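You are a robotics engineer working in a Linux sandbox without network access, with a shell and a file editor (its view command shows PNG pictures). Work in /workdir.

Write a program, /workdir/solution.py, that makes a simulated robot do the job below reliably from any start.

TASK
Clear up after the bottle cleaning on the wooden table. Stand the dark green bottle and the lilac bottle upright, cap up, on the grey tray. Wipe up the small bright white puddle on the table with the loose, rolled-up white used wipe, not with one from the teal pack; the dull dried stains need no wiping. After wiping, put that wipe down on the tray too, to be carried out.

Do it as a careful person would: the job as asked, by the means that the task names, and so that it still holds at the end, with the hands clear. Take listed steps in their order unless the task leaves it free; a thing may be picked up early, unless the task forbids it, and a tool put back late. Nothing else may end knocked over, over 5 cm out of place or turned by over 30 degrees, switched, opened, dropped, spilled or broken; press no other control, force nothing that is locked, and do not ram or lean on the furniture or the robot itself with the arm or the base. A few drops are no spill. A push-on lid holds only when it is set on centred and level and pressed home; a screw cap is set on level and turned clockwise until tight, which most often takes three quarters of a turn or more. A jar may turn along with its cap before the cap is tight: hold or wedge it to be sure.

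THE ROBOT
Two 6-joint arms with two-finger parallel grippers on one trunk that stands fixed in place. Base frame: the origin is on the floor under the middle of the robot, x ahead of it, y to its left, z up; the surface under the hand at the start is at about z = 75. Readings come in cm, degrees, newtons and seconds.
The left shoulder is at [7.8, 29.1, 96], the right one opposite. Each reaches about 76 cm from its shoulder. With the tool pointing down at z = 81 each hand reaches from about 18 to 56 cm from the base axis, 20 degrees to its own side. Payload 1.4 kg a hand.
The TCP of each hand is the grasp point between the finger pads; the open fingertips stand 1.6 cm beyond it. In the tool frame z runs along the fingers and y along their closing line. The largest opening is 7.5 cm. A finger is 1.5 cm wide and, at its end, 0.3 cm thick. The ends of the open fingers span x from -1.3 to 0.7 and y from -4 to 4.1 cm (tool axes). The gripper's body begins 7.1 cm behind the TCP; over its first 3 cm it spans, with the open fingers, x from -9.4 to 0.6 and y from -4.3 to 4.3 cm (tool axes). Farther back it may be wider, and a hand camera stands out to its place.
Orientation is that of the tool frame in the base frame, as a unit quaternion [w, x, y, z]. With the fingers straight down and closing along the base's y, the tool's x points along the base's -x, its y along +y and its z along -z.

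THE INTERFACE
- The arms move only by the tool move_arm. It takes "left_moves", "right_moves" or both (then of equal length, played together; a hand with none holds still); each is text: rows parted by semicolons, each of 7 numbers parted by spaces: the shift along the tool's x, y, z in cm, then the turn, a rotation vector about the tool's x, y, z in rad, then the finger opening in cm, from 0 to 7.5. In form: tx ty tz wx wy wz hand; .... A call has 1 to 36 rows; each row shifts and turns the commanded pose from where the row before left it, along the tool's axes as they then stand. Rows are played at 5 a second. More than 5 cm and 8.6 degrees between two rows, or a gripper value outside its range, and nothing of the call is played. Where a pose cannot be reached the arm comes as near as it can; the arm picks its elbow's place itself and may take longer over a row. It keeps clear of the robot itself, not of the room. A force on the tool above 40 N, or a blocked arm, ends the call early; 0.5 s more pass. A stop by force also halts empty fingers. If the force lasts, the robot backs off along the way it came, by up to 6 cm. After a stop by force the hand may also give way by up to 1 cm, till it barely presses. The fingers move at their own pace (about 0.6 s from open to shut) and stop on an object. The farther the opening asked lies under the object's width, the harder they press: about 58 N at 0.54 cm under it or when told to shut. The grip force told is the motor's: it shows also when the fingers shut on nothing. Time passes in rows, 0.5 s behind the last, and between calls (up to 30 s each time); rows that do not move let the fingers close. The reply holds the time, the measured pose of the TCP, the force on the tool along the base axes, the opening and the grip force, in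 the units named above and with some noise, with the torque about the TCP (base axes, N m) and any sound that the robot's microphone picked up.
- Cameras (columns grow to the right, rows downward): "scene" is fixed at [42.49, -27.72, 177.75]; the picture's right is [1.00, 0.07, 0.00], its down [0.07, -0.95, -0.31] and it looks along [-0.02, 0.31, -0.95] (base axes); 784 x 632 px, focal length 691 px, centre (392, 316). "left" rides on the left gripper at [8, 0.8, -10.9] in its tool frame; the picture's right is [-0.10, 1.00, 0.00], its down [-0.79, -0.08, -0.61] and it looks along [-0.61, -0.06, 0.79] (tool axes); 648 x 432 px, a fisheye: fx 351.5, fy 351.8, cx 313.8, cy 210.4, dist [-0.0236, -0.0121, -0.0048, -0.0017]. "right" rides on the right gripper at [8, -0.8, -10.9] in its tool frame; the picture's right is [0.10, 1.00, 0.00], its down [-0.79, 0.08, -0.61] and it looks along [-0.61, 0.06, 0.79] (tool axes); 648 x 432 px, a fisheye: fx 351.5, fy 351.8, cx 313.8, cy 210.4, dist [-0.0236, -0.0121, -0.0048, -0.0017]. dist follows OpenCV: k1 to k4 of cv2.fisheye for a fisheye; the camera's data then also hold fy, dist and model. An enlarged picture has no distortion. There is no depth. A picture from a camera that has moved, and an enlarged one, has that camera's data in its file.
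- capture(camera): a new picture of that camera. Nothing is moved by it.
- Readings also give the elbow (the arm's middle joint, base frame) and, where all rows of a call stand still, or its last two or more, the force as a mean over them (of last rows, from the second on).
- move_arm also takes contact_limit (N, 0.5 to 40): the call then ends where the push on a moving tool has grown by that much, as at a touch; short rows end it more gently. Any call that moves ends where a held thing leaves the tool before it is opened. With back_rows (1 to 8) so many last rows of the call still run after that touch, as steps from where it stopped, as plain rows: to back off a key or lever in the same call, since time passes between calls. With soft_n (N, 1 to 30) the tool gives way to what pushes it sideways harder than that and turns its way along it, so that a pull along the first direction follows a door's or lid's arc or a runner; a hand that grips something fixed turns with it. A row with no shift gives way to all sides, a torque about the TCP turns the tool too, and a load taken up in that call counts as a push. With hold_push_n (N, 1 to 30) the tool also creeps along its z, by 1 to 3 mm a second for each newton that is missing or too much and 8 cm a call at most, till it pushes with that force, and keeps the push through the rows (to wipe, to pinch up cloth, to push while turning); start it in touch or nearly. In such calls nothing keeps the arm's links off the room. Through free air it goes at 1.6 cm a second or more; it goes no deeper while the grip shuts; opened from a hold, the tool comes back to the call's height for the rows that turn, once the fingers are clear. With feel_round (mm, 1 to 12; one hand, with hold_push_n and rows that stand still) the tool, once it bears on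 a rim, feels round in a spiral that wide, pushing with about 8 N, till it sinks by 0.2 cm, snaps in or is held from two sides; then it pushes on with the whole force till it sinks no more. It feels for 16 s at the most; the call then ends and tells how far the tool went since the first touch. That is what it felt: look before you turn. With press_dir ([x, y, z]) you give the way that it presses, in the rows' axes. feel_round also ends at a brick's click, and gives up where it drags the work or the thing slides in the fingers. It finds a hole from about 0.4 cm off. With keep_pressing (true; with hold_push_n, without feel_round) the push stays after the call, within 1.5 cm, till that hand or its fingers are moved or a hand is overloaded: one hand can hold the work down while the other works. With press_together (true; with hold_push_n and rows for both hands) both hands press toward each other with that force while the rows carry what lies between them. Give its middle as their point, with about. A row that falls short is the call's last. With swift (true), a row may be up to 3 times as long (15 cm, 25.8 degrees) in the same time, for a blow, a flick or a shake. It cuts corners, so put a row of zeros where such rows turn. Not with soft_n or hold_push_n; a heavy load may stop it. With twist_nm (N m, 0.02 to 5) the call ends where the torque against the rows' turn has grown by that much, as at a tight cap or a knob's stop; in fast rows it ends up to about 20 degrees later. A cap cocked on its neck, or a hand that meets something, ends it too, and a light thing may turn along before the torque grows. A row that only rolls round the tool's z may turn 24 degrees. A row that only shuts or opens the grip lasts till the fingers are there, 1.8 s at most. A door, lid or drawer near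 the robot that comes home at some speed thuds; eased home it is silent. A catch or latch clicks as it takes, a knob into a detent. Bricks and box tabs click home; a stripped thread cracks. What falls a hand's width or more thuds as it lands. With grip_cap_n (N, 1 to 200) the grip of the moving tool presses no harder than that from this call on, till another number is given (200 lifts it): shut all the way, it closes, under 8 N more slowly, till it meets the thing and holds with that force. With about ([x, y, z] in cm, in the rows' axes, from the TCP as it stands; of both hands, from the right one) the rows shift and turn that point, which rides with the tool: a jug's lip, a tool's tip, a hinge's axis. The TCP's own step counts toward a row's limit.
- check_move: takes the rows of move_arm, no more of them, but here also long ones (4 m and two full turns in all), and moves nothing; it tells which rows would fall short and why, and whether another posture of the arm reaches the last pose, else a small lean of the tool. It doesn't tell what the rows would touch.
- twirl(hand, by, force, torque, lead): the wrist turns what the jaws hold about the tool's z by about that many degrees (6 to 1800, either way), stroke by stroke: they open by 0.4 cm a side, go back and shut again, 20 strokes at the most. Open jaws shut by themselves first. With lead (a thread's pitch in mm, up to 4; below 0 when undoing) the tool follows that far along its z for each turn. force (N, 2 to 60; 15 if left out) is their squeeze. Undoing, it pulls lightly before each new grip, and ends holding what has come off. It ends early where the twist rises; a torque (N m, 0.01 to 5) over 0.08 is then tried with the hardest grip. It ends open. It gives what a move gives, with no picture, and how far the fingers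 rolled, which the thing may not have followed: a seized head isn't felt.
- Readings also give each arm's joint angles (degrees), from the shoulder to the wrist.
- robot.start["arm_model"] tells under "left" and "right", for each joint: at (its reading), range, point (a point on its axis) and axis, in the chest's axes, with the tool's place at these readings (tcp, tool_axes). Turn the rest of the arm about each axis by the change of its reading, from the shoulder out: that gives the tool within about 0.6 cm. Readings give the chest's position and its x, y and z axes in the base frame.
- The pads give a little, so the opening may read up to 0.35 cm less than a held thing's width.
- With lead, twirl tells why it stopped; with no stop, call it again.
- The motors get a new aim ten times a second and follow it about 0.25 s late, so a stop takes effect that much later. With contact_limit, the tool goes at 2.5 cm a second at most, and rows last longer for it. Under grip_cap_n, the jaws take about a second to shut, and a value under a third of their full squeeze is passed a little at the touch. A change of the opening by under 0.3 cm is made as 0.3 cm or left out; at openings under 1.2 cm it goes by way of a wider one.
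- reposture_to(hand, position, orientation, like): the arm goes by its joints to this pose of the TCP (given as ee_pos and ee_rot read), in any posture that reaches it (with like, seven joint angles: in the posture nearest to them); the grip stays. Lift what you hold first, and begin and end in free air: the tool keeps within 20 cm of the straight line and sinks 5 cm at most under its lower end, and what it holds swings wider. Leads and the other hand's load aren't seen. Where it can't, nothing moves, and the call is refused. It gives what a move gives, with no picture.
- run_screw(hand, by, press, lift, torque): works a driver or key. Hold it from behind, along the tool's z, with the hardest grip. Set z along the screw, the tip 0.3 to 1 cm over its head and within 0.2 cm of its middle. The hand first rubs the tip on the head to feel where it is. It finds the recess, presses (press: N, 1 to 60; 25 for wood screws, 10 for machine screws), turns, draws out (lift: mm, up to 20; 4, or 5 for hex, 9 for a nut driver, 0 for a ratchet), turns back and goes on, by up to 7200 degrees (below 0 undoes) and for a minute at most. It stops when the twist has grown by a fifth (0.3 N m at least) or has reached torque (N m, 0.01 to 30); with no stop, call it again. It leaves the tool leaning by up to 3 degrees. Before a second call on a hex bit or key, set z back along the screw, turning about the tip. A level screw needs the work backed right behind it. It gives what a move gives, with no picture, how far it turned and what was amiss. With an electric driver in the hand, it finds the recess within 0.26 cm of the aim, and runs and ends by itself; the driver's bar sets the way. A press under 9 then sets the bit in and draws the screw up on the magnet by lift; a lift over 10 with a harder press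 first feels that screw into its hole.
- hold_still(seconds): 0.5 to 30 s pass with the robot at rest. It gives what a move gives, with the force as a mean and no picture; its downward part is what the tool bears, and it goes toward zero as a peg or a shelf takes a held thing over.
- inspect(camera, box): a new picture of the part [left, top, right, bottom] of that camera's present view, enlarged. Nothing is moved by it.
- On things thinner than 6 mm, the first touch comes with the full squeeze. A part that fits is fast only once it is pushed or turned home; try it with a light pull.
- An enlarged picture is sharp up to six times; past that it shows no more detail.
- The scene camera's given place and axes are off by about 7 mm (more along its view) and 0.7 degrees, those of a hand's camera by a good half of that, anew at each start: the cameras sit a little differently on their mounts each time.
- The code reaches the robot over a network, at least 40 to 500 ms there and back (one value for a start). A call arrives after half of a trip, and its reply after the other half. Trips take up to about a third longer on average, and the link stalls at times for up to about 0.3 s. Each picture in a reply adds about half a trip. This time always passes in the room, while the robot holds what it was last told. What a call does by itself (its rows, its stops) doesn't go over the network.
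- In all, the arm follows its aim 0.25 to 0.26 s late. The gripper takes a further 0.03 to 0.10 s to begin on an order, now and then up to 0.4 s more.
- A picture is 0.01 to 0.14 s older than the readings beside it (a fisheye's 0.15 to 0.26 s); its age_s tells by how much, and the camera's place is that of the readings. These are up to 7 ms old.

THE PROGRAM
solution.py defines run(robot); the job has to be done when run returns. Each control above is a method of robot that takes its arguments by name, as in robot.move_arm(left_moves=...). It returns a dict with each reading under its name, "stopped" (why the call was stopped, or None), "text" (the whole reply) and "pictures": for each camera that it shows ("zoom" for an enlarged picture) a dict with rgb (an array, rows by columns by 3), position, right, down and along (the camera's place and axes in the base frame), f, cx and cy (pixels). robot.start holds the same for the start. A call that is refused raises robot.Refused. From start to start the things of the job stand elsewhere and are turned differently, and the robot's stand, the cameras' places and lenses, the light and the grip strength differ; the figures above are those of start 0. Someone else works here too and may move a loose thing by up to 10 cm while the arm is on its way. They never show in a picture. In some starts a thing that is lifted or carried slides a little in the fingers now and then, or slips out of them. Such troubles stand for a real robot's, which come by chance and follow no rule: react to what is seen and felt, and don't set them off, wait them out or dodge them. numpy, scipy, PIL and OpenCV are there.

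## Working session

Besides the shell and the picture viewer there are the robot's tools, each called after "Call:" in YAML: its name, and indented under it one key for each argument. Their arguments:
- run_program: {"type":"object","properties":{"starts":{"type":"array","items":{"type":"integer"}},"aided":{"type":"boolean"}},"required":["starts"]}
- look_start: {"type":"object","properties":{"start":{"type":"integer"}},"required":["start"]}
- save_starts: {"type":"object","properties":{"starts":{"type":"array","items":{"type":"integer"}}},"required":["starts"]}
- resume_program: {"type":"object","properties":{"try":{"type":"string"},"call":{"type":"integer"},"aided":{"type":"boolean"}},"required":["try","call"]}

Start 0 reads:
clock: 0.0
left_ee_pos: [29.19, 16.14, 99.56]
left_ee_rot: [-0.001, -0.001, 1.0, -0.002]
left_ft_force: [-0.2, 0.5, 0.2]
left_wrist_torque: [0.03, 0.0, 0.01]
left_gripper_width: 7.5
left_finger_force: 0.1
left_joint angles: [26.5, 8.0, 0.0, 92.5, 79.4, 89.7, 26.6]
left_elbow: [11.09, 27.51, 122.11]
right_ee_pos: [31.1, -11.86, 95.58]
right_ee_rot: [0.0, -0.002, 1.0, 0.005]
right_ft_force: [-0.4, 0.9, 0.2]
right_wrist_torque: [0.04, 0.01, -0.06]
right_gripper_width: 7.5
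right_finger_force: 0.0
right_joint angles: [31.4, 16.1, 0.0, 91.6, 71.9, 89.5, 31.2]
right_elbow: [14.0, -25.1, 121.42]
chest position: [-0.01, -0.01, 95.99]
chest axes: [[1.0, 0.0, 0.0], [0.0, 1.0, 0.0], [0.0, 0.0, 1.0]]
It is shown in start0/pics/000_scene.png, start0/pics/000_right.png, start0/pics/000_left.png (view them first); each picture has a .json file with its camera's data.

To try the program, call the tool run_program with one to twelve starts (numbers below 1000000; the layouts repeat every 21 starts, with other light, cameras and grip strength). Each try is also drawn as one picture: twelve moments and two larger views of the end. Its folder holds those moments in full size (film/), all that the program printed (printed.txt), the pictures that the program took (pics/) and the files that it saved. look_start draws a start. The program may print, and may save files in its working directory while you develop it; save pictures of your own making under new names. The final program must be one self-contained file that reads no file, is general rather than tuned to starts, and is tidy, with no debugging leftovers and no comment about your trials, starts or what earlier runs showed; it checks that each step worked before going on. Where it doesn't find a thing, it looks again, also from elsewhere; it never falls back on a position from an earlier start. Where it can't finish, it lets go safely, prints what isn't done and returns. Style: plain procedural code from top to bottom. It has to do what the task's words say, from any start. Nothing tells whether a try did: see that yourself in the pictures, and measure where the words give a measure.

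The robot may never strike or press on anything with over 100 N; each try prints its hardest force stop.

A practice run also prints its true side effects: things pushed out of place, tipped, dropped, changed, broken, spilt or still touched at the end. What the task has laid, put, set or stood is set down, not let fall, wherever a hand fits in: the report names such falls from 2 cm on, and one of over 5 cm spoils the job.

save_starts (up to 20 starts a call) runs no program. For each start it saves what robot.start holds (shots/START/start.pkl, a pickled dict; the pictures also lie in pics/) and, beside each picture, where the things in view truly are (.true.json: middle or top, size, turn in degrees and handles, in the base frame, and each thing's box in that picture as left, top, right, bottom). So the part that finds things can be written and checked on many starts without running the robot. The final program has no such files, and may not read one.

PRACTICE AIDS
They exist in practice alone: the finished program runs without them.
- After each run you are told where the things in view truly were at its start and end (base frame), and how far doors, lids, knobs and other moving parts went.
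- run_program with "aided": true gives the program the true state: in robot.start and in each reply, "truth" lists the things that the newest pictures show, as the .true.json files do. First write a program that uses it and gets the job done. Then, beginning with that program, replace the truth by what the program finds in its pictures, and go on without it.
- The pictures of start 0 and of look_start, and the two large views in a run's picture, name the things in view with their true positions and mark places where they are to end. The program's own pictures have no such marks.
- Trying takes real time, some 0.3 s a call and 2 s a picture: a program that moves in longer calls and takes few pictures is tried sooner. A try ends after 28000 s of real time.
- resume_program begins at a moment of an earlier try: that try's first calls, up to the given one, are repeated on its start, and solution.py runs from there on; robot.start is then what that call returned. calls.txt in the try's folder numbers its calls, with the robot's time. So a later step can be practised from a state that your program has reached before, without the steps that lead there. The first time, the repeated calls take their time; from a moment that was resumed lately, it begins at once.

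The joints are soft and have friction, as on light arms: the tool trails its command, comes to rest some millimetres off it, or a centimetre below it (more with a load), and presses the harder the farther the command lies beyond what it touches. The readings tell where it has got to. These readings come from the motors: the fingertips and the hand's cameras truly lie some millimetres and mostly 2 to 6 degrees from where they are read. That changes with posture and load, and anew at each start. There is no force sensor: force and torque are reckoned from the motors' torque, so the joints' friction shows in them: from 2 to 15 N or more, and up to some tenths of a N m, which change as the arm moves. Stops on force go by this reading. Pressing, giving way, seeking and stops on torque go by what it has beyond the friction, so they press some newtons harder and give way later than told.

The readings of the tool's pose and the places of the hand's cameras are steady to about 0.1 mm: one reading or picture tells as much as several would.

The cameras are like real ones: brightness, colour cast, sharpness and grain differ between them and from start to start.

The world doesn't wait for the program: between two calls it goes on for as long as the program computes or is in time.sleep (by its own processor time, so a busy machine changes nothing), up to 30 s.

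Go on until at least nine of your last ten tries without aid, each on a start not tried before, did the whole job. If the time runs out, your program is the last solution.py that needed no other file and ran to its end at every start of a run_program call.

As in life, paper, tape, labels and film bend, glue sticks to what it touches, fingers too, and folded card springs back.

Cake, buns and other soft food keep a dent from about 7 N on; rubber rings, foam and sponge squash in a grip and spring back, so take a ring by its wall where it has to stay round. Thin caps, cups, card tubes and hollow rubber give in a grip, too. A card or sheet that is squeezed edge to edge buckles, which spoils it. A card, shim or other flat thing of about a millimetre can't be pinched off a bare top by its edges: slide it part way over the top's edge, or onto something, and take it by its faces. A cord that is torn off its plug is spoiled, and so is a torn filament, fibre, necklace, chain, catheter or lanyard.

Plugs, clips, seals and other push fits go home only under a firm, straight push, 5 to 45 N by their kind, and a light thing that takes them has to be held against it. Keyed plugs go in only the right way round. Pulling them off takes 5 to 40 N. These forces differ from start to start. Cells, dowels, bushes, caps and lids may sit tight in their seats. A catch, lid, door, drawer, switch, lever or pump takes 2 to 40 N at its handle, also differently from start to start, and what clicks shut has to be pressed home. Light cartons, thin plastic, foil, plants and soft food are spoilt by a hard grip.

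```bash
cd /workdir; ls -laR . | head -50; for f in start0/pics/*.json; do echo $f; cat $f; echo; done; nproc; python3 -c "import cv2, scipy, numpy; print(cv2.__version__, scipy.__version__, numpy.__version__)"
```

```text
.:
total 16
drwxr-xr-x  4 agent agent 4096 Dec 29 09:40 .
drwxr-xr-x 22 root  root  4096 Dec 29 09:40 ..
drwxr-xr-x  2 agent agent 4096 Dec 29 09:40 pics
drwxr-xr-x  3 agent agent 4096 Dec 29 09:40 start0

./pics:
total 8
drwxr-xr-x 2 agent agent 4096 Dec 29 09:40 .
drwxr-xr-x 4 agent agent 4096 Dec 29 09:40 ..

./start0:
total 12
drwxr-xr-x 3 agent agent 4096 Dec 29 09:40 .
drwxr-xr-x 4 agent agent 4096 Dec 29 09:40 ..
drwxr-xr-x 2 agent agent 4096 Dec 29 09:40 pics

./start0/pics:
total 1256
drwxr-xr-x 2 agent agent   4096 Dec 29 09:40 .
drwxr-xr-x 3 agent agent   4096 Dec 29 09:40 ..
-rw-r--r-- 1 agent agent    274 Jan  1  1970 000_left.json
-rw-r--r-- 1 agent agent 380810 Jan  1  1970 000_left.png
-rw-r--r-- 1 agent agent    273 Jan  1  1970 000_right.json
-rw-r--r-- 1 agent agent 329521 Jan  1  1970 000_right.png
-rw-r--r-- 1 agent agent    194 Jan  1  1970 000_scene.json
-rw-r--r-- 1 agent agent 551566 Jan  1  1970 000_scene.png
start0/pics/000_left.json
{"position": [21.19, 16.92, 110.46], "right": [0.0951, 0.9955, -0.0058], "down": [0.789, -0.0718, 0.6102], "along": [0.607, -0.0626, -0.7922], "f": 351.5, "cx": 313.8, "cy": 210.4, "fy": 351.8, "dist": [-0.0236, -0.0121, -0.0048, -0.0017], "model": "fisheye", "age_s": 0.22}
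start0/pics/000_right.json
{"position": [22.98, -12.92, 106.54], "right": [-0.102, 0.9947, 0.011], "down": [0.7878, 0.074, 0.6114], "along": [0.6074, 0.0711, -0.7912], "f": 351.5, "cx": 313.8, "cy": 210.4, "fy": 351.8, "dist": [-0.0236, -0.0121, -0.0048, -0.0017], "model": "fisheye", "age_s": 0.223}
start0/pics/000_scene.json
{"position": [42.49, -27.72, 177.75], "right": [0.9977, 0.0683, 0.0], "down": [0.065, -0.9494, -0.3073], "along": [-0.021, 0.3066, -0.9516], "f": 691.3, "cx": 392.0, "cy": 316.0, "age_s": 0.096}
2
4.12.0 1.16.1 2.3.5
```

View /workdir/start0/pics/000_scene.png

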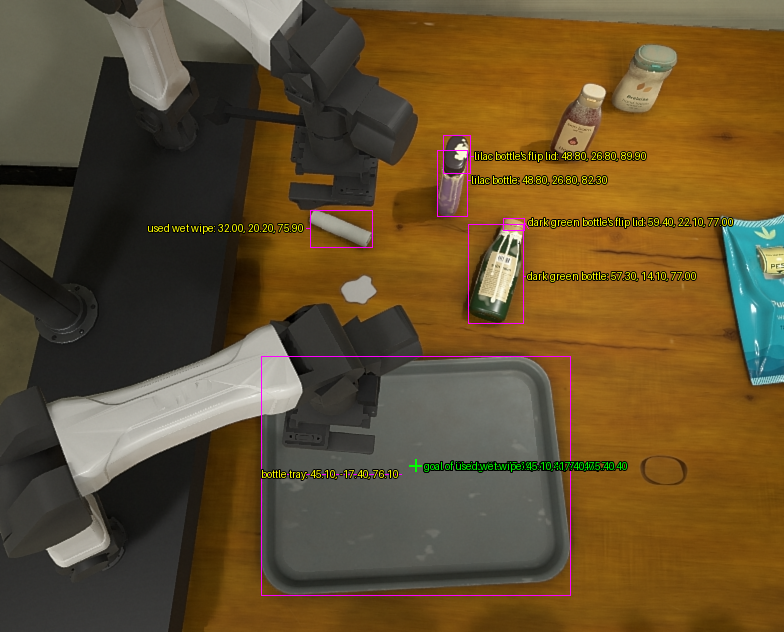

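View /workdir/start0/pics/000_right.png

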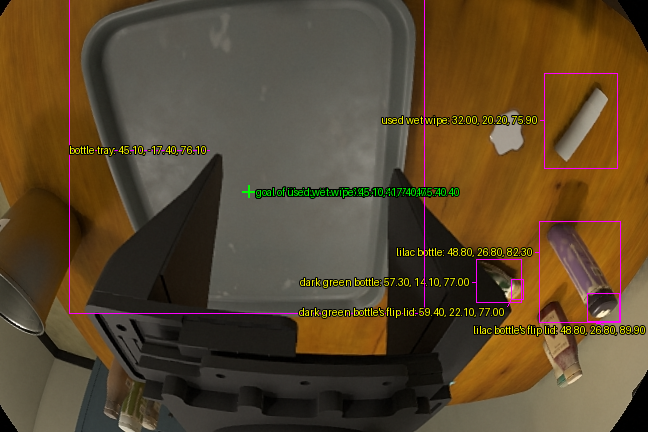

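View /workdir/start0/pics/000_left.png

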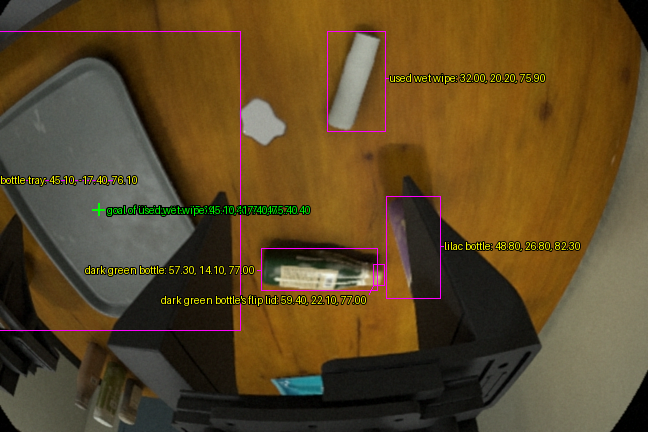

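Call:
save_starts:
  starts: [0,1,2,3,4,5,6,7,8,9,10,11,12,13,14,15,16,17,18,19]

```text
shots/0: start.pkl, pics/000_scene.true.json, pics/000_right.true.json, pics/000_left.true.json
shots/1: start.pkl, pics/000_scene.true.json, pics/000_right.true.json, pics/000_left.true.json
shots/2: start.pkl, pics/000_scene.true.json, pics/000_right.true.json, pics/000_left.true.json
shots/3: start.pkl, pics/000_scene.true.json, pics/000_right.true.json, pics/000_left.true.json
shots/4: start.pkl, pics/000_scene.true.json, pics/000_right.true.json, pics/000_left.true.json
shots/5: start.pkl, pics/000_scene.true.json, pics/000_right.true.json, pics/000_left.true.json
shots/6: start.pkl, pics/000_scene.true.json, pics/000_right.true.json, pics/000_left.true.json
shots/7: start.pkl, pics/000_scene.true.json, pics/000_right.true.json, pics/000_left.true.json
shots/8: start.pkl, pics/000_scene.true.json, pics/000_right.true.json, pics/000_left.true.json
shots/9: start.pkl, pics/000_scene.true.json, pics/000_right.true.json, pics/000_left.true.json
shots/10: start.pkl, pics/000_scene.true.json, pics/000_right.true.json, pics/000_left.true.json
shots/11: start.pkl, pics/000_scene.true.json, pics/000_right.true.json, pics/000_left.true.json
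shots/12: start.pkl, pics/000_scene.true.json, pics/000_right.true.json, pics/000_left.true.json
shots/13: start.pkl, pics/000_scene.true.json, pics/000_right.true.json, pics/000_left.true.json
shots/14: start.pkl, pics/000_scene.true.json, pics/000_right.true.json, pics/000_left.true.json
shots/15: start.pkl, pics/000_scene.true.json, pics/000_right.true.json, pics/000_left.true.json
shots/16: start.pkl, pics/000_scene.true.json, pics/000_right.true.json, pics/000_left.true.json
shots/17: start.pkl, pics/000_scene.true.json, pics/000_right.true.json, pics/000_left.true.json
shots/18: start.pkl, pics/000_scene.true.json, pics/000_right.true.json, pics/000_left.true.json
shots/19: start.pkl, pics/000_scene.true.json, pics/000_right.true.json, pics/000_left.true.json
```

```bash
cd /workdir; ls shots/0 shots/0/pics; cat shots/0/pics/000_scene.true.json; echo; python3 -c "
import pickle, numpy as np
s=pickle.load(open('shots/0/start.pkl','rb'))
for k,v in s.items():
    if k=='pictures':
        for c,p in v.items(): print(c,{a:(b if a!='rgb' else b.shape) for a,b in p.items()})
    else: print(k,':',v)
"
```

```text
shots/0:
pics
start.pkl

shots/0/pics:
000_left.json
000_left.png
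000_left.true.json
000_right.json
000_right.png
000_right.true.json
000_scene.json
000_scene.png
000_scene.true.json
{"time_s": 0.0, "things": [{"name": "dark green bottle", "centre": [57.3, 14.1, 77.0], "size": [6.0, 3.9, 16.0], "yaw": 166.0, "tilt": 90, "foot_top_z": [75.0, 79.0], "box": [468, 224, 523, 323]}, {"name": "tray", "top": [45.1, -17.4, 75.4], "size": [37.0, 26.0], "yaw": -174.0}, {"name": "lilac bottle", "centre": [48.8, 26.8, 82.3], "size": [6.0, 3.5, 14.6], "yaw": 83.0, "tilt": 0, "foot_top_z": [75.0, 89.6], "box": [437, 150, 467, 216]}, {"name": "used wet wipe", "centre": [32.0, 20.2, 75.9], "corners": [[27.2, 23.2, 76.1], [26.4, 21.0, 75.9], [35.7, 17.3, 75.9], [36.6, 20.0, 75.4]], "top_z": 77.0, "own_corners": [[27.1, 21.9, 76.6], [28.8, 20.8, 76.5], [29.5, 22.0, 75.1], [27.2, 23.1, 75.4]], "lies_open": 0.11, "box": [310, 210, 372, 247]}, {"name": "lilac bottle's flip lid", "centre": [48.8, 26.8, 89.9], "handles": [[50.7, 26.6, 89.5]], "moves": "turns", "axis": [-0.12, -0.99, 0.0], "pivot": [47.1, 27.0, 89.3], "now": -0.0, "shut_open": [0.0, 150.0], "box": [443, 135, 470, 173]}, {"name": "bottle tray", "centre": [45.1, -17.4, 76.1], "size": [43.0, 32.0, 2.2], "yaw": -174.0, "tilt": 0, "foot_top_z": [75.0, 77.2], "box": [261, 356, 570, 595]}, {"name": "dark green bottle's flip lid", "centre": [59.4, 22.1, 77.0], "handles": [[59.3, 21.8, 75.7]], "moves": "turns", "axis": [0.97, -0.25, 0.0], "pivot": [59.2, 21.6, 78.2], "now": -0.0, "shut_open": [0.0, 150.0], "box": [503, 218, 524, 230]}]}
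stopped : None
text : clock: 0.0
left_ee_pos: [29.19, 16.14, 99.56]
left_ee_rot: [-0.001, -0.001, 1.0, -0.002]
left_ft_force: [-0.2, 0.5, 0.2]
left_wrist_torque: [0.03, 0.0, 0.01]
left_gripper_width: 7.5
left_finger_force: 0.1
left_joint angles: [26.5, 8.0, 0.0, 92.5, 79.4, 89.7, 26.6]
left_elbow: [11.09, 27.51, 122.11]
right_ee_pos: [31.1, -11.86, 95.58]
right_ee_rot: [0.0, -0.002, 1.0, 0.005]
right_ft_force: [-0.4, 0.9, 0.2]
right_wrist_torque: [0.04, 0.01, -0.06]
right_gripper_width: 7.5
right_finger_force: 0.0
right_joint angles: [31.4, 16.1, 0.0, 91.6, 71.9, 89.5, 31.2]
right_elbow: [14.0, -25.1, 121.42]
chest position: [-0.01, -0.01, 95.99]
chest axes: [[1.0, 0.0, 0.0], [0.0, 1.0, 0.0], [0.0, 0.0, 1.0]]
clock : 0.0
left_ee_pos : [29.19, 16.14, 99.56]
left_ee_rot : [-0.001, -0.001, 1.0, -0.002]
left_ft_force : [-0.2, 0.5, 0.2]
left_wrist_torque : [0.03, 0.0, 0.01]
left_gripper_width : 7.5
left_finger_force : 0.1
left_joint angles : [26.5, 8.0, 0.0, 92.5, 79.4, 89.7, 26.6]
left_elbow : [11.09, 27.51, 122.11]
right_ee_pos : [31.1, -11.86, 95.58]
right_ee_rot : [0.0, -0.002, 1.0, 0.005]
right_ft_force : [-0.4, 0.9, 0.2]
right_wrist_torque : [0.04, 0.01, -0.06]
right_gripper_width : 7.5
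right_finger_force : 0.0
right_joint angles : [31.4, 16.1, 0.0, 91.6, 71.9, 89.5, 31.2]
right_elbow : [14.0, -25.1, 121.42]
chest position : [-0.01, -0.01, 95.99]
chest axes : [[1.0, 0.0, 0.0], [0.0, 1.0, 0.0], [0.0, 0.0, 1.0]]
scene {'position': array([ 42.49, -27.72, 177.75]), 'right': array([0.9977, 0.0683, 0.    ]), 'down': array([ 0.065 , -0.9494, -0.3073]), 'along': array([-0.021 ,  0.3066, -0.9516]), 'f': 691.3, 'cx': 392.0, 'cy': 316.0, 'age_s': 0.096, 'rgb': (632, 784, 3)}
right {'position': array([ 22.98, -12.92, 106.54]), 'right': array([-0.102 ,  0.9947,  0.011 ]), 'down': array([0.7878, 0.074 , 0.6114]), 'along': array([ 0.6074,  0.0711, -0.7912]), 'f': 351.5, 'cx': 313.8, 'cy': 210.4, 'fy': 351.8, 'dist': array([-0.0236, -0.0121, -0.0048, -0.0017]), 'model': 'fisheye', 'age_s': 0.223, 'rgb': (432, 648, 3)}
left {'position': array([ 21.19,  16.92, 110.46]), 'right': array([ 0.0951,  0.9955, -0.0058]), 'down': array([ 0.789 , -0.0718,  0.6102]), 'along': array([ 0.607 , -0.0626, -0.7922]), 'f': 351.5, 'cx': 313.8, 'cy': 210.4, 'fy': 351.8, 'dist': array([-0.0236, -0.0121, -0.0048, -0.0017]), 'model': 'fisheye', 'age_s': 0.22, 'rgb': (432, 648, 3)}
arm_model : {'left': {'at': [26.47, 7.96, 0.0, 92.53, 79.42, 89.67, 26.57], 'range': [[-148.0, 173.0], [-88.0, 118.0], [0.0, 0.0], [2.0, 175.0], [-88.0, 88.0], [2.0, 178.0], [-118.0, 118.0]], 'point': [[6.0, 30.0, -4.09], [7.79, 29.11, 0.0], [7.79, 29.11, 0.0], [11.06, 27.48, 26.15], [33.6, 16.25, 27.58], [37.15, 14.49, 20.19], [33.61, 16.23, 16.66]], 'axis': [[0.0, 0.0, -1.0], [0.4458, 0.8951, 0.0], [0.0, 0.0, 0.0], [0.4458, 0.8951, 0.0], [0.4458, 0.8951, 0.0], [0.8951, -0.4458, 0.0016], [0.0012, 0.0059, 1.0]], 'slides': [False, False, False, False, False, False, False], 'tcp': [29.19, 16.14, 3.56], 'tool_axes': [[-1.0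, -0.0016, 0.0012], [-0.0016, 1.0, -0.0059], [-0.0012, -0.0059, -1.0]]}, 'right': {'at': [31.39, 16.15, 0.0, 91.63, 71.93, 89.5, 31.18], 'range': [[-148.0, 173.0], [-88.0, 118.0], [0.0, 0.0], [2.0, 175.0], [-88.0, 88.0], [2.0, 178.0], [-118.0, 118.0]], 'point': [[6.0, -30.0, -4.09], [7.71, -28.96, 0.0], [7.71, -28.96, 0.0], [13.97, -25.13, 25.36], [35.45, -12.03, 23.59], [38.86, -9.95, 16.21], [35.49, -11.97, 12.66]], 'axis': [[0.0, 0.0, 1.0], [-0.5209, 0.8536, 0.0], [0.0, 0.0, 0.0], [-0.5209, 0.8536, 0.0], [-0.5209, 0.8536, 0.0], [-0.8536, -0.5209, -0.0051], [-0.0002, 0.0102, -0.9999]], 'slides': [False, False, False, False, False, False, False], 'tcp': [31.08, -11.86, -0.43], 'tool_axes': [[-1.0, -0.0037, 0.0002], [-0.0037, 0.9999, 0.0102], [-0.0002, 0.0102, -0.9999]]}}
```

Call:
save_starts:
  starts: [20,21,22,23,24,25,26,27,28,29,30,31,32,33,34,35,36,37,38,39]

```text
shots/20: start.pkl, pics/000_scene.true.json, pics/000_right.true.json, pics/000_left.true.json
shots/21: start.pkl, pics/000_scene.true.json, pics/000_right.true.json, pics/000_left.true.json
shots/22: start.pkl, pics/000_scene.true.json, pics/000_right.true.json, pics/000_left.true.json
shots/23: start.pkl, pics/000_scene.true.json, pics/000_right.true.json, pics/000_left.true.json
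shots/24: start.pkl, pics/000_scene.true.json, pics/000_right.true.json, pics/000_left.true.json
shots/25: start.pkl, pics/000_scene.true.json, pics/000_right.true.json, pics/000_left.true.json
shots/26: start.pkl, pics/000_scene.true.json, pics/000_right.true.json, pics/000_left.true.json
shots/27: start.pkl, pics/000_scene.true.json, pics/000_right.true.json, pics/000_left.true.json
shots/28: start.pkl, pics/000_scene.true.json, pics/000_right.true.json, pics/000_left.true.json
shots/29: start.pkl, pics/000_scene.true.json, pics/000_right.true.json, pics/000_left.true.json
shots/30: start.pkl, pics/000_scene.true.json, pics/000_right.true.json, pics/000_left.true.json
shots/31: start.pkl, pics/000_scene.true.json, pics/000_right.true.json, pics/000_left.true.json
shots/32: start.pkl, pics/000_scene.true.json, pics/000_right.true.json, pics/000_left.true.json
shots/33: start.pkl, pics/000_scene.true.json, pics/000_right.true.json, pics/000_left.true.json
shots/34: start.pkl, pics/000_scene.true.json, pics/000_right.true.json, pics/000_left.true.json
shots/35: start.pkl, pics/000_scene.true.json, pics/000_right.true.json, pics/000_left.true.json
shots/36: start.pkl, pics/000_scene.true.json, pics/000_right.true.json, pics/000_left.true.json
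shots/37: start.pkl, pics/000_scene.true.json, pics/000_right.true.json, pics/000_left.true.json
shots/38: start.pkl, pics/000_scene.true.json, pics/000_right.true.json, pics/000_left.true.json
shots/39: start.pkl, pics/000_scene.true.json, pics/000_right.true.json, pics/000_left.true.json
```

```bash
cd /workdir; mkdir -p dev; cat > dev/mont.py <<'E'
import pickle, numpy as np, cv2, json
for g in range(4):
    ims=[]
    for s in range(g*6,g*6+6):
        st=pickle.load(open(f'shots/{s}/start.pkl','rb'))
        im=st['pictures']['scene']['rgb'][:,:,::-1].copy()
        cv2.putText(im,str(s),(10,40),0,1.3,(0,0,255),3)
        ims.append(cv2.resize(im,(660,532),interpolation=cv2.INTER_AREA))
    cv2.imwrite(f'dev/m{g}.png',np.vstack([np.hstack(ims[:3]),np.hstack(ims[3:])]))
for s in range(40):
    st=pickle.load(open(f'shots/{s}/start.pkl','rb'))
    T={}
    for c in ['scene','left','right']:
        for t in json.load(open(f'shots/{s}/pics/000_{c}.true.json'))['things']: T.setdefault(t['name'],t)
    o=f'{s:2d} '
    for n in ['dark green bottle','lilac bottle','bottle tray']:
        t=T.get(n)
        o+= f"{n[:5]} {t['centre']} y{t['yaw']} t{t['tilt']} | " if t else n+' none | '
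    t=T.get('used wet wipe'); o+=f"wipe {t['centre'] if t else None}"
    o+=str([n for n in T if n not in ['dark green bottle','lilac bottle','bottle tray','tray','used wet wipe',"lilac bottle's flip lid","dark green bottle's flip lid"]])
    print(o, st['pictures']['scene']['position'], st['chest position'])
E
python3 dev/mont.py
```

```text
 0 dark  [57.3, 14.1, 77.0] y166.0 t90 | lilac [48.8, 26.8, 82.3] y83.0 t0 | bottl [45.1, -17.4, 76.1] y-174.0 t0 | wipe [32.0, 20.2, 75.9][] [ 42.49 -27.72 177.75] [-0.01, -0.01, 95.99]
 1 dark  [57.3, 19.1, 77.0] y166.0 t90 | lilac [41.8, 27.7, 82.3] y165.0 t0 | bottl [42.3, -8.3, 76.1] y177.0 t0 | wipe [32.0, 25.2, 75.9]["dark red bottle's flip lid"] [ 51.53   0.28 180.65] [0.03, 0.01, 96.0]
 2 dark  [57.3, 14.1, 77.0] y166.0 t90 | lilac [45.5, 31.6, 82.3] y177.0 t0 | bottl [40.0, -20.0, 76.1] y0.0 t0 | wipe [32.0, 20.2, 75.9]["dark red bottle's flip lid", 'dark red bottle'] [ 59.06 -19.61 177.39] [-0.01, 0.0, 95.99]
 3 dark  [57.3, 24.1, 77.0] y166.0 t90 | lilac [47.8, 39.8, 82.3] y-69.0 t0 | bottl [41.9, -7.1, 76.1] y166.0 t0 | wipe [32.0, 30.2, 75.9]["dark red bottle's flip lid"] [ 70.93   7.18 177.75] [-0.01, 0.01, 96.0]
 4 dark  [57.3, 14.1, 77.0] y166.0 t90 | lilac [45.7, 12.6, 82.3] y-87.0 t0 | bottl [40.0, -20.0, 76.1] y0.0 t0 | wipe [32.0, 20.2, 75.9][] [ 73.86  -3.91 180.2 ] [0.0, 0.0, 96.0]
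 5 dark  [57.3, 9.1, 77.0] y166.0 t90 | lilac [40.9, 20.8, 82.3] y-20.0 t0 | bottl [40.0, -25.0, 76.1] y0.0 t0 | wipe [32.0, 15.2, 75.9][] [ 51.98 -31.76 217.08] [0.0, 0.01, 95.99]
 6 dark  [57.3, 14.1, 77.0] y166.0 t90 | lilac [39.2, 34.5, 82.3] y-55.0 t0 | bottl [40.0, -20.0, 76.1] y0.0 t0 | wipe [32.0, 20.2, 75.9]["dark red bottle's flip lid", 'dark red bottle'] [ 67.5  -21.07 175.77] [0.0, -0.01, 96.01]
 7 dark  [57.3, 14.1, 77.0] y166.0 t90 | lilac [42.4, 31.9, 82.3] y-7.0 t0 | bottl [44.6, -16.0, 76.1] y-8.0 t0 | wipe [32.0, 20.2, 75.9]["dark red bottle's flip lid", 'dark red bottle'] [ 50.79  -3.72 179.86] [0.0, 0.01, 96.0]
 8 dark  [57.3, 14.1, 77.0] y166.0 t90 | lilac [39.5, 32.6, 82.3] y66.0 t0 | bottl [40.0, -20.0, 76.1] y0.0 t0 | wipe [32.0, 20.2, 75.9]["dark red bottle's flip lid", 'dark red bottle'] [ 54.21   7.84 215.97] [0.01, -0.01, 96.01]
 9 dark  [57.3, 14.1, 77.0] y166.0 t90 | lilac [47.0, 15.0, 82.3] y150.0 t0 | bottl [51.5, -20.9, 76.1] y179.0 t0 | wipe [32.0, 20.2, 75.9]["dark red bottle's flip lid"] [ 80.99 -66.59 146.93] [0.01, 0.01, 96.0]
10 dark  [57.3, 14.1, 77.0] y166.0 t90 | lilac [46.4, 33.6, 82.3] y-160.0 t0 | bottl [40.0, -20.0, 76.1] y0.0 t0 | wipe [32.0, 20.2, 75.9]["dark red bottle's flip lid", 'dark red bottle'] [ 58.39  -9.98 179.75] [0.02, 0.0, 95.99]
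11 dark  [57.3, 9.1, 77.0] y166.0 t90 | lilac [43.0, 30.7, 82.3] y-33.0 t0 | bottl [46.3, -21.5, 76.1] y6.0 t0 | wipe [32.0, 15.2, 75.9]["dark red bottle's flip lid", 'dark red bottle'] [ 72.39  -3.54 174.91] [-0.02, -0.01, 96.0]
12 dark  [57.3, 14.1, 77.0] y166.0 t90 | lilac [43.9, 37.7, 82.3] y-114.0 t0 | bottl [44.4, -18.5, 76.1] y178.0 t0 | wipe [32.0, 20.2, 75.9]["dark red bottle's flip lid", 'dark red bottle'] [ 63.13 -15.73 177.09] [-0.0, 0.02, 96.0]
13 dark  [57.3, 14.1, 77.0] y166.0 t90 | lilac [52.4, 36.4, 82.3] y-136.0 t0 | bottl [46.8, -13.8, 76.1] y4.0 t0 | wipe [32.0, 20.2, 75.9][] [ 73.63 -10.37 171.7 ] [0.01, -0.01, 96.01]
14 dark  [57.3, 24.1, 77.0] y166.0 t90 | lilac [42.8, 33.6, 82.3] y-51.0 t0 | bottl [42.4, -6.2, 76.1] y-10.0 t0 | wipe [32.0, 30.2, 75.9][] [ 58.4   -8.06 179.84] [-0.01, 0.02, 96.0]
15 dark  [57.3, 19.1, 77.0] y166.0 t90 | lilac [50.3, 42.8, 82.3] y-146.0 t0 | bottl [40.2, -12.5, 76.1] y4.0 t0 | wipe [32.0, 25.2, 75.9]["dark red bottle's flip lid", 'dark red bottle'] [ 91.74   6.17 209.36] [-0.01, -0.0, 95.99]
16 dark  [44.7, 36.4, 77.0] y-150.0 t90 | lilac [37.9, 29.5, 82.3] y132.0 t0 | bottl [56.6, 0.0, 76.1] y45.0 t0 | wipe [22.5, 22.7, 75.9]["dark red bottle's flip lid", 'dark red bottle', "white bottle's flip lid", 'white bottle'] [ 46.85  31.81 181.19] [-0.01, 0.0, 95.98]
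17 dark  [57.3, 19.1, 77.0] y166.0 t90 | lilac [55.4, 37.9, 82.3] y53.0 t0 | bottl [42.7, -10.8, 76.1] y173.0 t0 | wipe [32.0, 25.2, 75.9]["dark red bottle's flip lid"] [ 49.26   1.12 179.91] [0.02, -0.01, 95.99]
18 dark  [57.3, 19.1, 77.0] y166.0 t90 | lilac [52.0, 35.1, 82.3] y35.0 t0 | bottl [41.4, -12.5, 76.1] y-7.0 t0 | wipe [32.0, 25.2, 75.9][] [ 70.97  -8.92 175.44] [0.0, 0.0, 96.01]
19 dark  [57.3, 24.1, 77.0] y166.0 t90 | lilac [46.3, 47.3, 82.3] y-60.0 t0 | bottl [42.4, -9.2, 76.1] y-177.0 t0 | wipe [32.0, 30.2, 75.9][] [ 61.64  11.17 181.3 ] [-0.01, -0.02, 96.0]
20 dark  [57.3, 14.1, 77.0] y166.0 t90 | lilac [50.3, 32.8, 82.3] y167.0 t0 | bottl [47.4, -19.3, 76.1] y-5.0 t0 | wipe [32.0, 20.2, 75.9][] [ 64.94   8.88 213.66] [0.02, 0.0, 96.0]
21 dark  [57.3, 14.1, 77.0] y166.0 t90 | lilac [48.8, 26.8, 82.3] y83.0 t0 | bottl [45.1, -17.4, 76.1] y-174.0 t0 | wipe [32.0, 20.2, 75.9][] [ 50.73 -21.56 179.14] [-0.0, 0.0, 95.99]
22 dark  [57.3, 19.1, 77.0] y166.0 t90 | lilac [41.8, 27.7, 82.3] y165.0 t0 | bottl [42.3, -8.3, 76.1] y177.0 t0 | wipe [32.0, 25.2, 75.9]["dark red bottle's flip lid", 'dark red bottle'] [ 56.     2.65 180.28] [0.01, -0.0, 96.0]
23 dark  [57.3, 14.1, 77.0] y166.0 t90 | lilac [45.5, 31.6, 82.3] y177.0 t0 | bottl [40.0, -20.0, 76.1] y0.0 t0 | wipe [32.0, 20.2, 75.9][] [ 79.2    4.14 173.71] [-0.0, -0.0, 96.01]
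24 dark  [57.3, 24.1, 77.0] y166.0 t90 | lilac [47.8, 39.8, 82.3] y-69.0 t0 | bottl [41.9, -7.1, 76.1] y166.0 t0 | wipe [32.0, 30.2, 75.9]["dark red bottle's flip lid"] [ 55.03 -15.19 177.52] [-0.0, -0.0, 96.01]
25 dark  [57.3, 14.1, 77.0] y166.0 t90 | lilac [45.7, 12.6, 82.3] y-87.0 t0 | bottl [40.0, -20.0, 76.1] y0.0 t0 | wipe [32.0, 20.2, 75.9]["dark red bottle's flip lid", 'dark red bottle'] [ 34.04  -8.34 217.17] [-0.0, 0.01, 96.01]
26 dark  [57.3, 9.1, 77.0] y166.0 t90 | lilac [40.9, 20.8, 82.3] y-20.0 t0 | bottl [40.0, -25.0, 76.1] y0.0 t0 | wipe [32.0, 15.2, 75.9]['small trash bin'] [ 63.01 -32.67 176.89] [-0.01, -0.01, 96.0]
27 dark  [57.3, 14.1, 77.0] y166.0 t90 | lilac [39.2, 34.5, 82.3] y-55.0 t0 | bottl [40.0, -20.0, 76.1] y0.0 t0 | wipe [32.0, 20.2, 75.9]["dark red bottle's flip lid", 'dark red bottle'] [ 82.27 -12.69 210.45] [-0.0, -0.01, 96.01]
28 dark  [57.3, 14.1, 77.0] y166.0 t90 | lilac [42.4, 31.9, 82.3] y-7.0 t0 | bottl [44.6, -16.0, 76.1] y-8.0 t0 | wipe [32.0, 20.2, 75.9][] [ 57.55  11.51 183.89] [-0.01, 0.0, 96.0]
29 dark  [57.3, 14.1, 77.0] y166.0 t90 | lilac [39.5, 32.6, 82.3] y66.0 t0 | bottl [40.0, -20.0, 76.1] y0.0 t0 | wipe [32.0, 20.2, 75.9]["dark red bottle's flip lid", 'dark red bottle'] [ 33.03  -1.47 180.58] [0.02, -0.0, 96.0]
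30 dark  [57.3, 14.1, 77.0] y166.0 t90 | lilac [47.0, 15.0, 82.3] y150.0 t0 | bottl [51.5, -20.9, 76.1] y179.0 t0 | wipe [32.0, 20.2, 75.9]["dark red bottle's flip lid"] [ 34.2   22.79 180.06] [0.01, -0.01, 96.0]
31 dark  [57.3, 14.1, 77.0] y166.0 t90 | lilac [46.4, 33.6, 82.3] y-160.0 t0 | bottl [40.0, -20.0, 76.1] y0.0 t0 | wipe [32.0, 20.2, 75.9]["dark red bottle's flip lid", 'dark red bottle'] [ 61.63 -15.67 178.21] [0.02, -0.01, 96.0]
32 dark  [57.3, 9.1, 77.0] y166.0 t90 | lilac [43.0, 30.7, 82.3] y-33.0 t0 | bottl [46.3, -21.5, 76.1] y6.0 t0 | wipe [32.0, 15.2, 75.9]["dark red bottle's flip lid", 'dark red bottle'] [ 71.5  -15.7  173.98] [-0.0, -0.01, 95.98]
33 dark  [57.3, 14.1, 77.0] y166.0 t90 | lilac [43.9, 37.7, 82.3] y-114.0 t0 | bottl [44.4, -18.5, 76.1] y178.0 t0 | wipe [32.0, 20.2, 75.9]["dark red bottle's flip lid", 'dark red bottle'] [ 53.33 -17.87 178.13] [0.01, -0.0, 96.0]
34 dark  [57.3, 14.1, 77.0] y166.0 t90 | lilac [52.4, 36.4, 82.3] y-136.0 t0 | bottl [46.8, -13.8, 76.1] y4.0 t0 | wipe [32.0, 20.2, 75.9]["dark red bottle's flip lid", 'dark red bottle'] [ 50.1  -22.28 209.72] [0.0, 0.01, 96.01]
35 dark  [57.3, 24.1, 77.0] y166.0 t90 | lilac [42.8, 33.6, 82.3] y-51.0 t0 | bottl [42.4, -6.2, 76.1] y-10.0 t0 | wipe [32.0, 30.2, 75.9][] [ 61.99 -23.54 174.97] [-0.0, 0.01, 96.01]
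36 dark  [57.3, 19.1, 77.0] y166.0 t90 | lilac [50.3, 42.8, 82.3] y-146.0 t0 | bottl [40.2, -12.5, 76.1] y4.0 t0 | wipe [32.0, 25.2, 75.9]["dark red bottle's flip lid", 'dark red bottle'] [ 68.1  -21.04 212.43] [-0.01, 0.0, 96.0]
37 dark  [44.7, 36.4, 77.0] y-150.0 t90 | lilac [37.9, 29.5, 82.3] y132.0 t0 | bottl [56.6, 0.0, 76.1] y45.0 t0 | wipe [22.5, 22.7, 75.9]["dark red bottle's flip lid", 'dark red bottle'] [ 54.7   20.28 182.38] [-0.01, 0.02, 96.01]
38 dark  [57.3, 19.1, 77.0] y166.0 t90 | lilac [55.4, 37.9, 82.3] y53.0 t0 | bottl [42.7, -10.8, 76.1] y173.0 t0 | wipe [32.0, 25.2, 75.9]["dark red bottle's flip lid", 'dark red bottle'] [ 50.1  -13.24 177.57] [0.0, -0.01, 96.0]
39 dark  [57.3, 19.1, 77.0] y166.0 t90 | lilac [52.0, 35.1, 82.3] y35.0 t0 | bottl [41.4, -12.5, 76.1] y-7.0 t0 | wipe [32.0, 25.2, 75.9]["dark red bottle's flip lid", 'dark red bottle'] [ 67.38 -12.41 175.82] [0.01, -0.01, 96.0]
```

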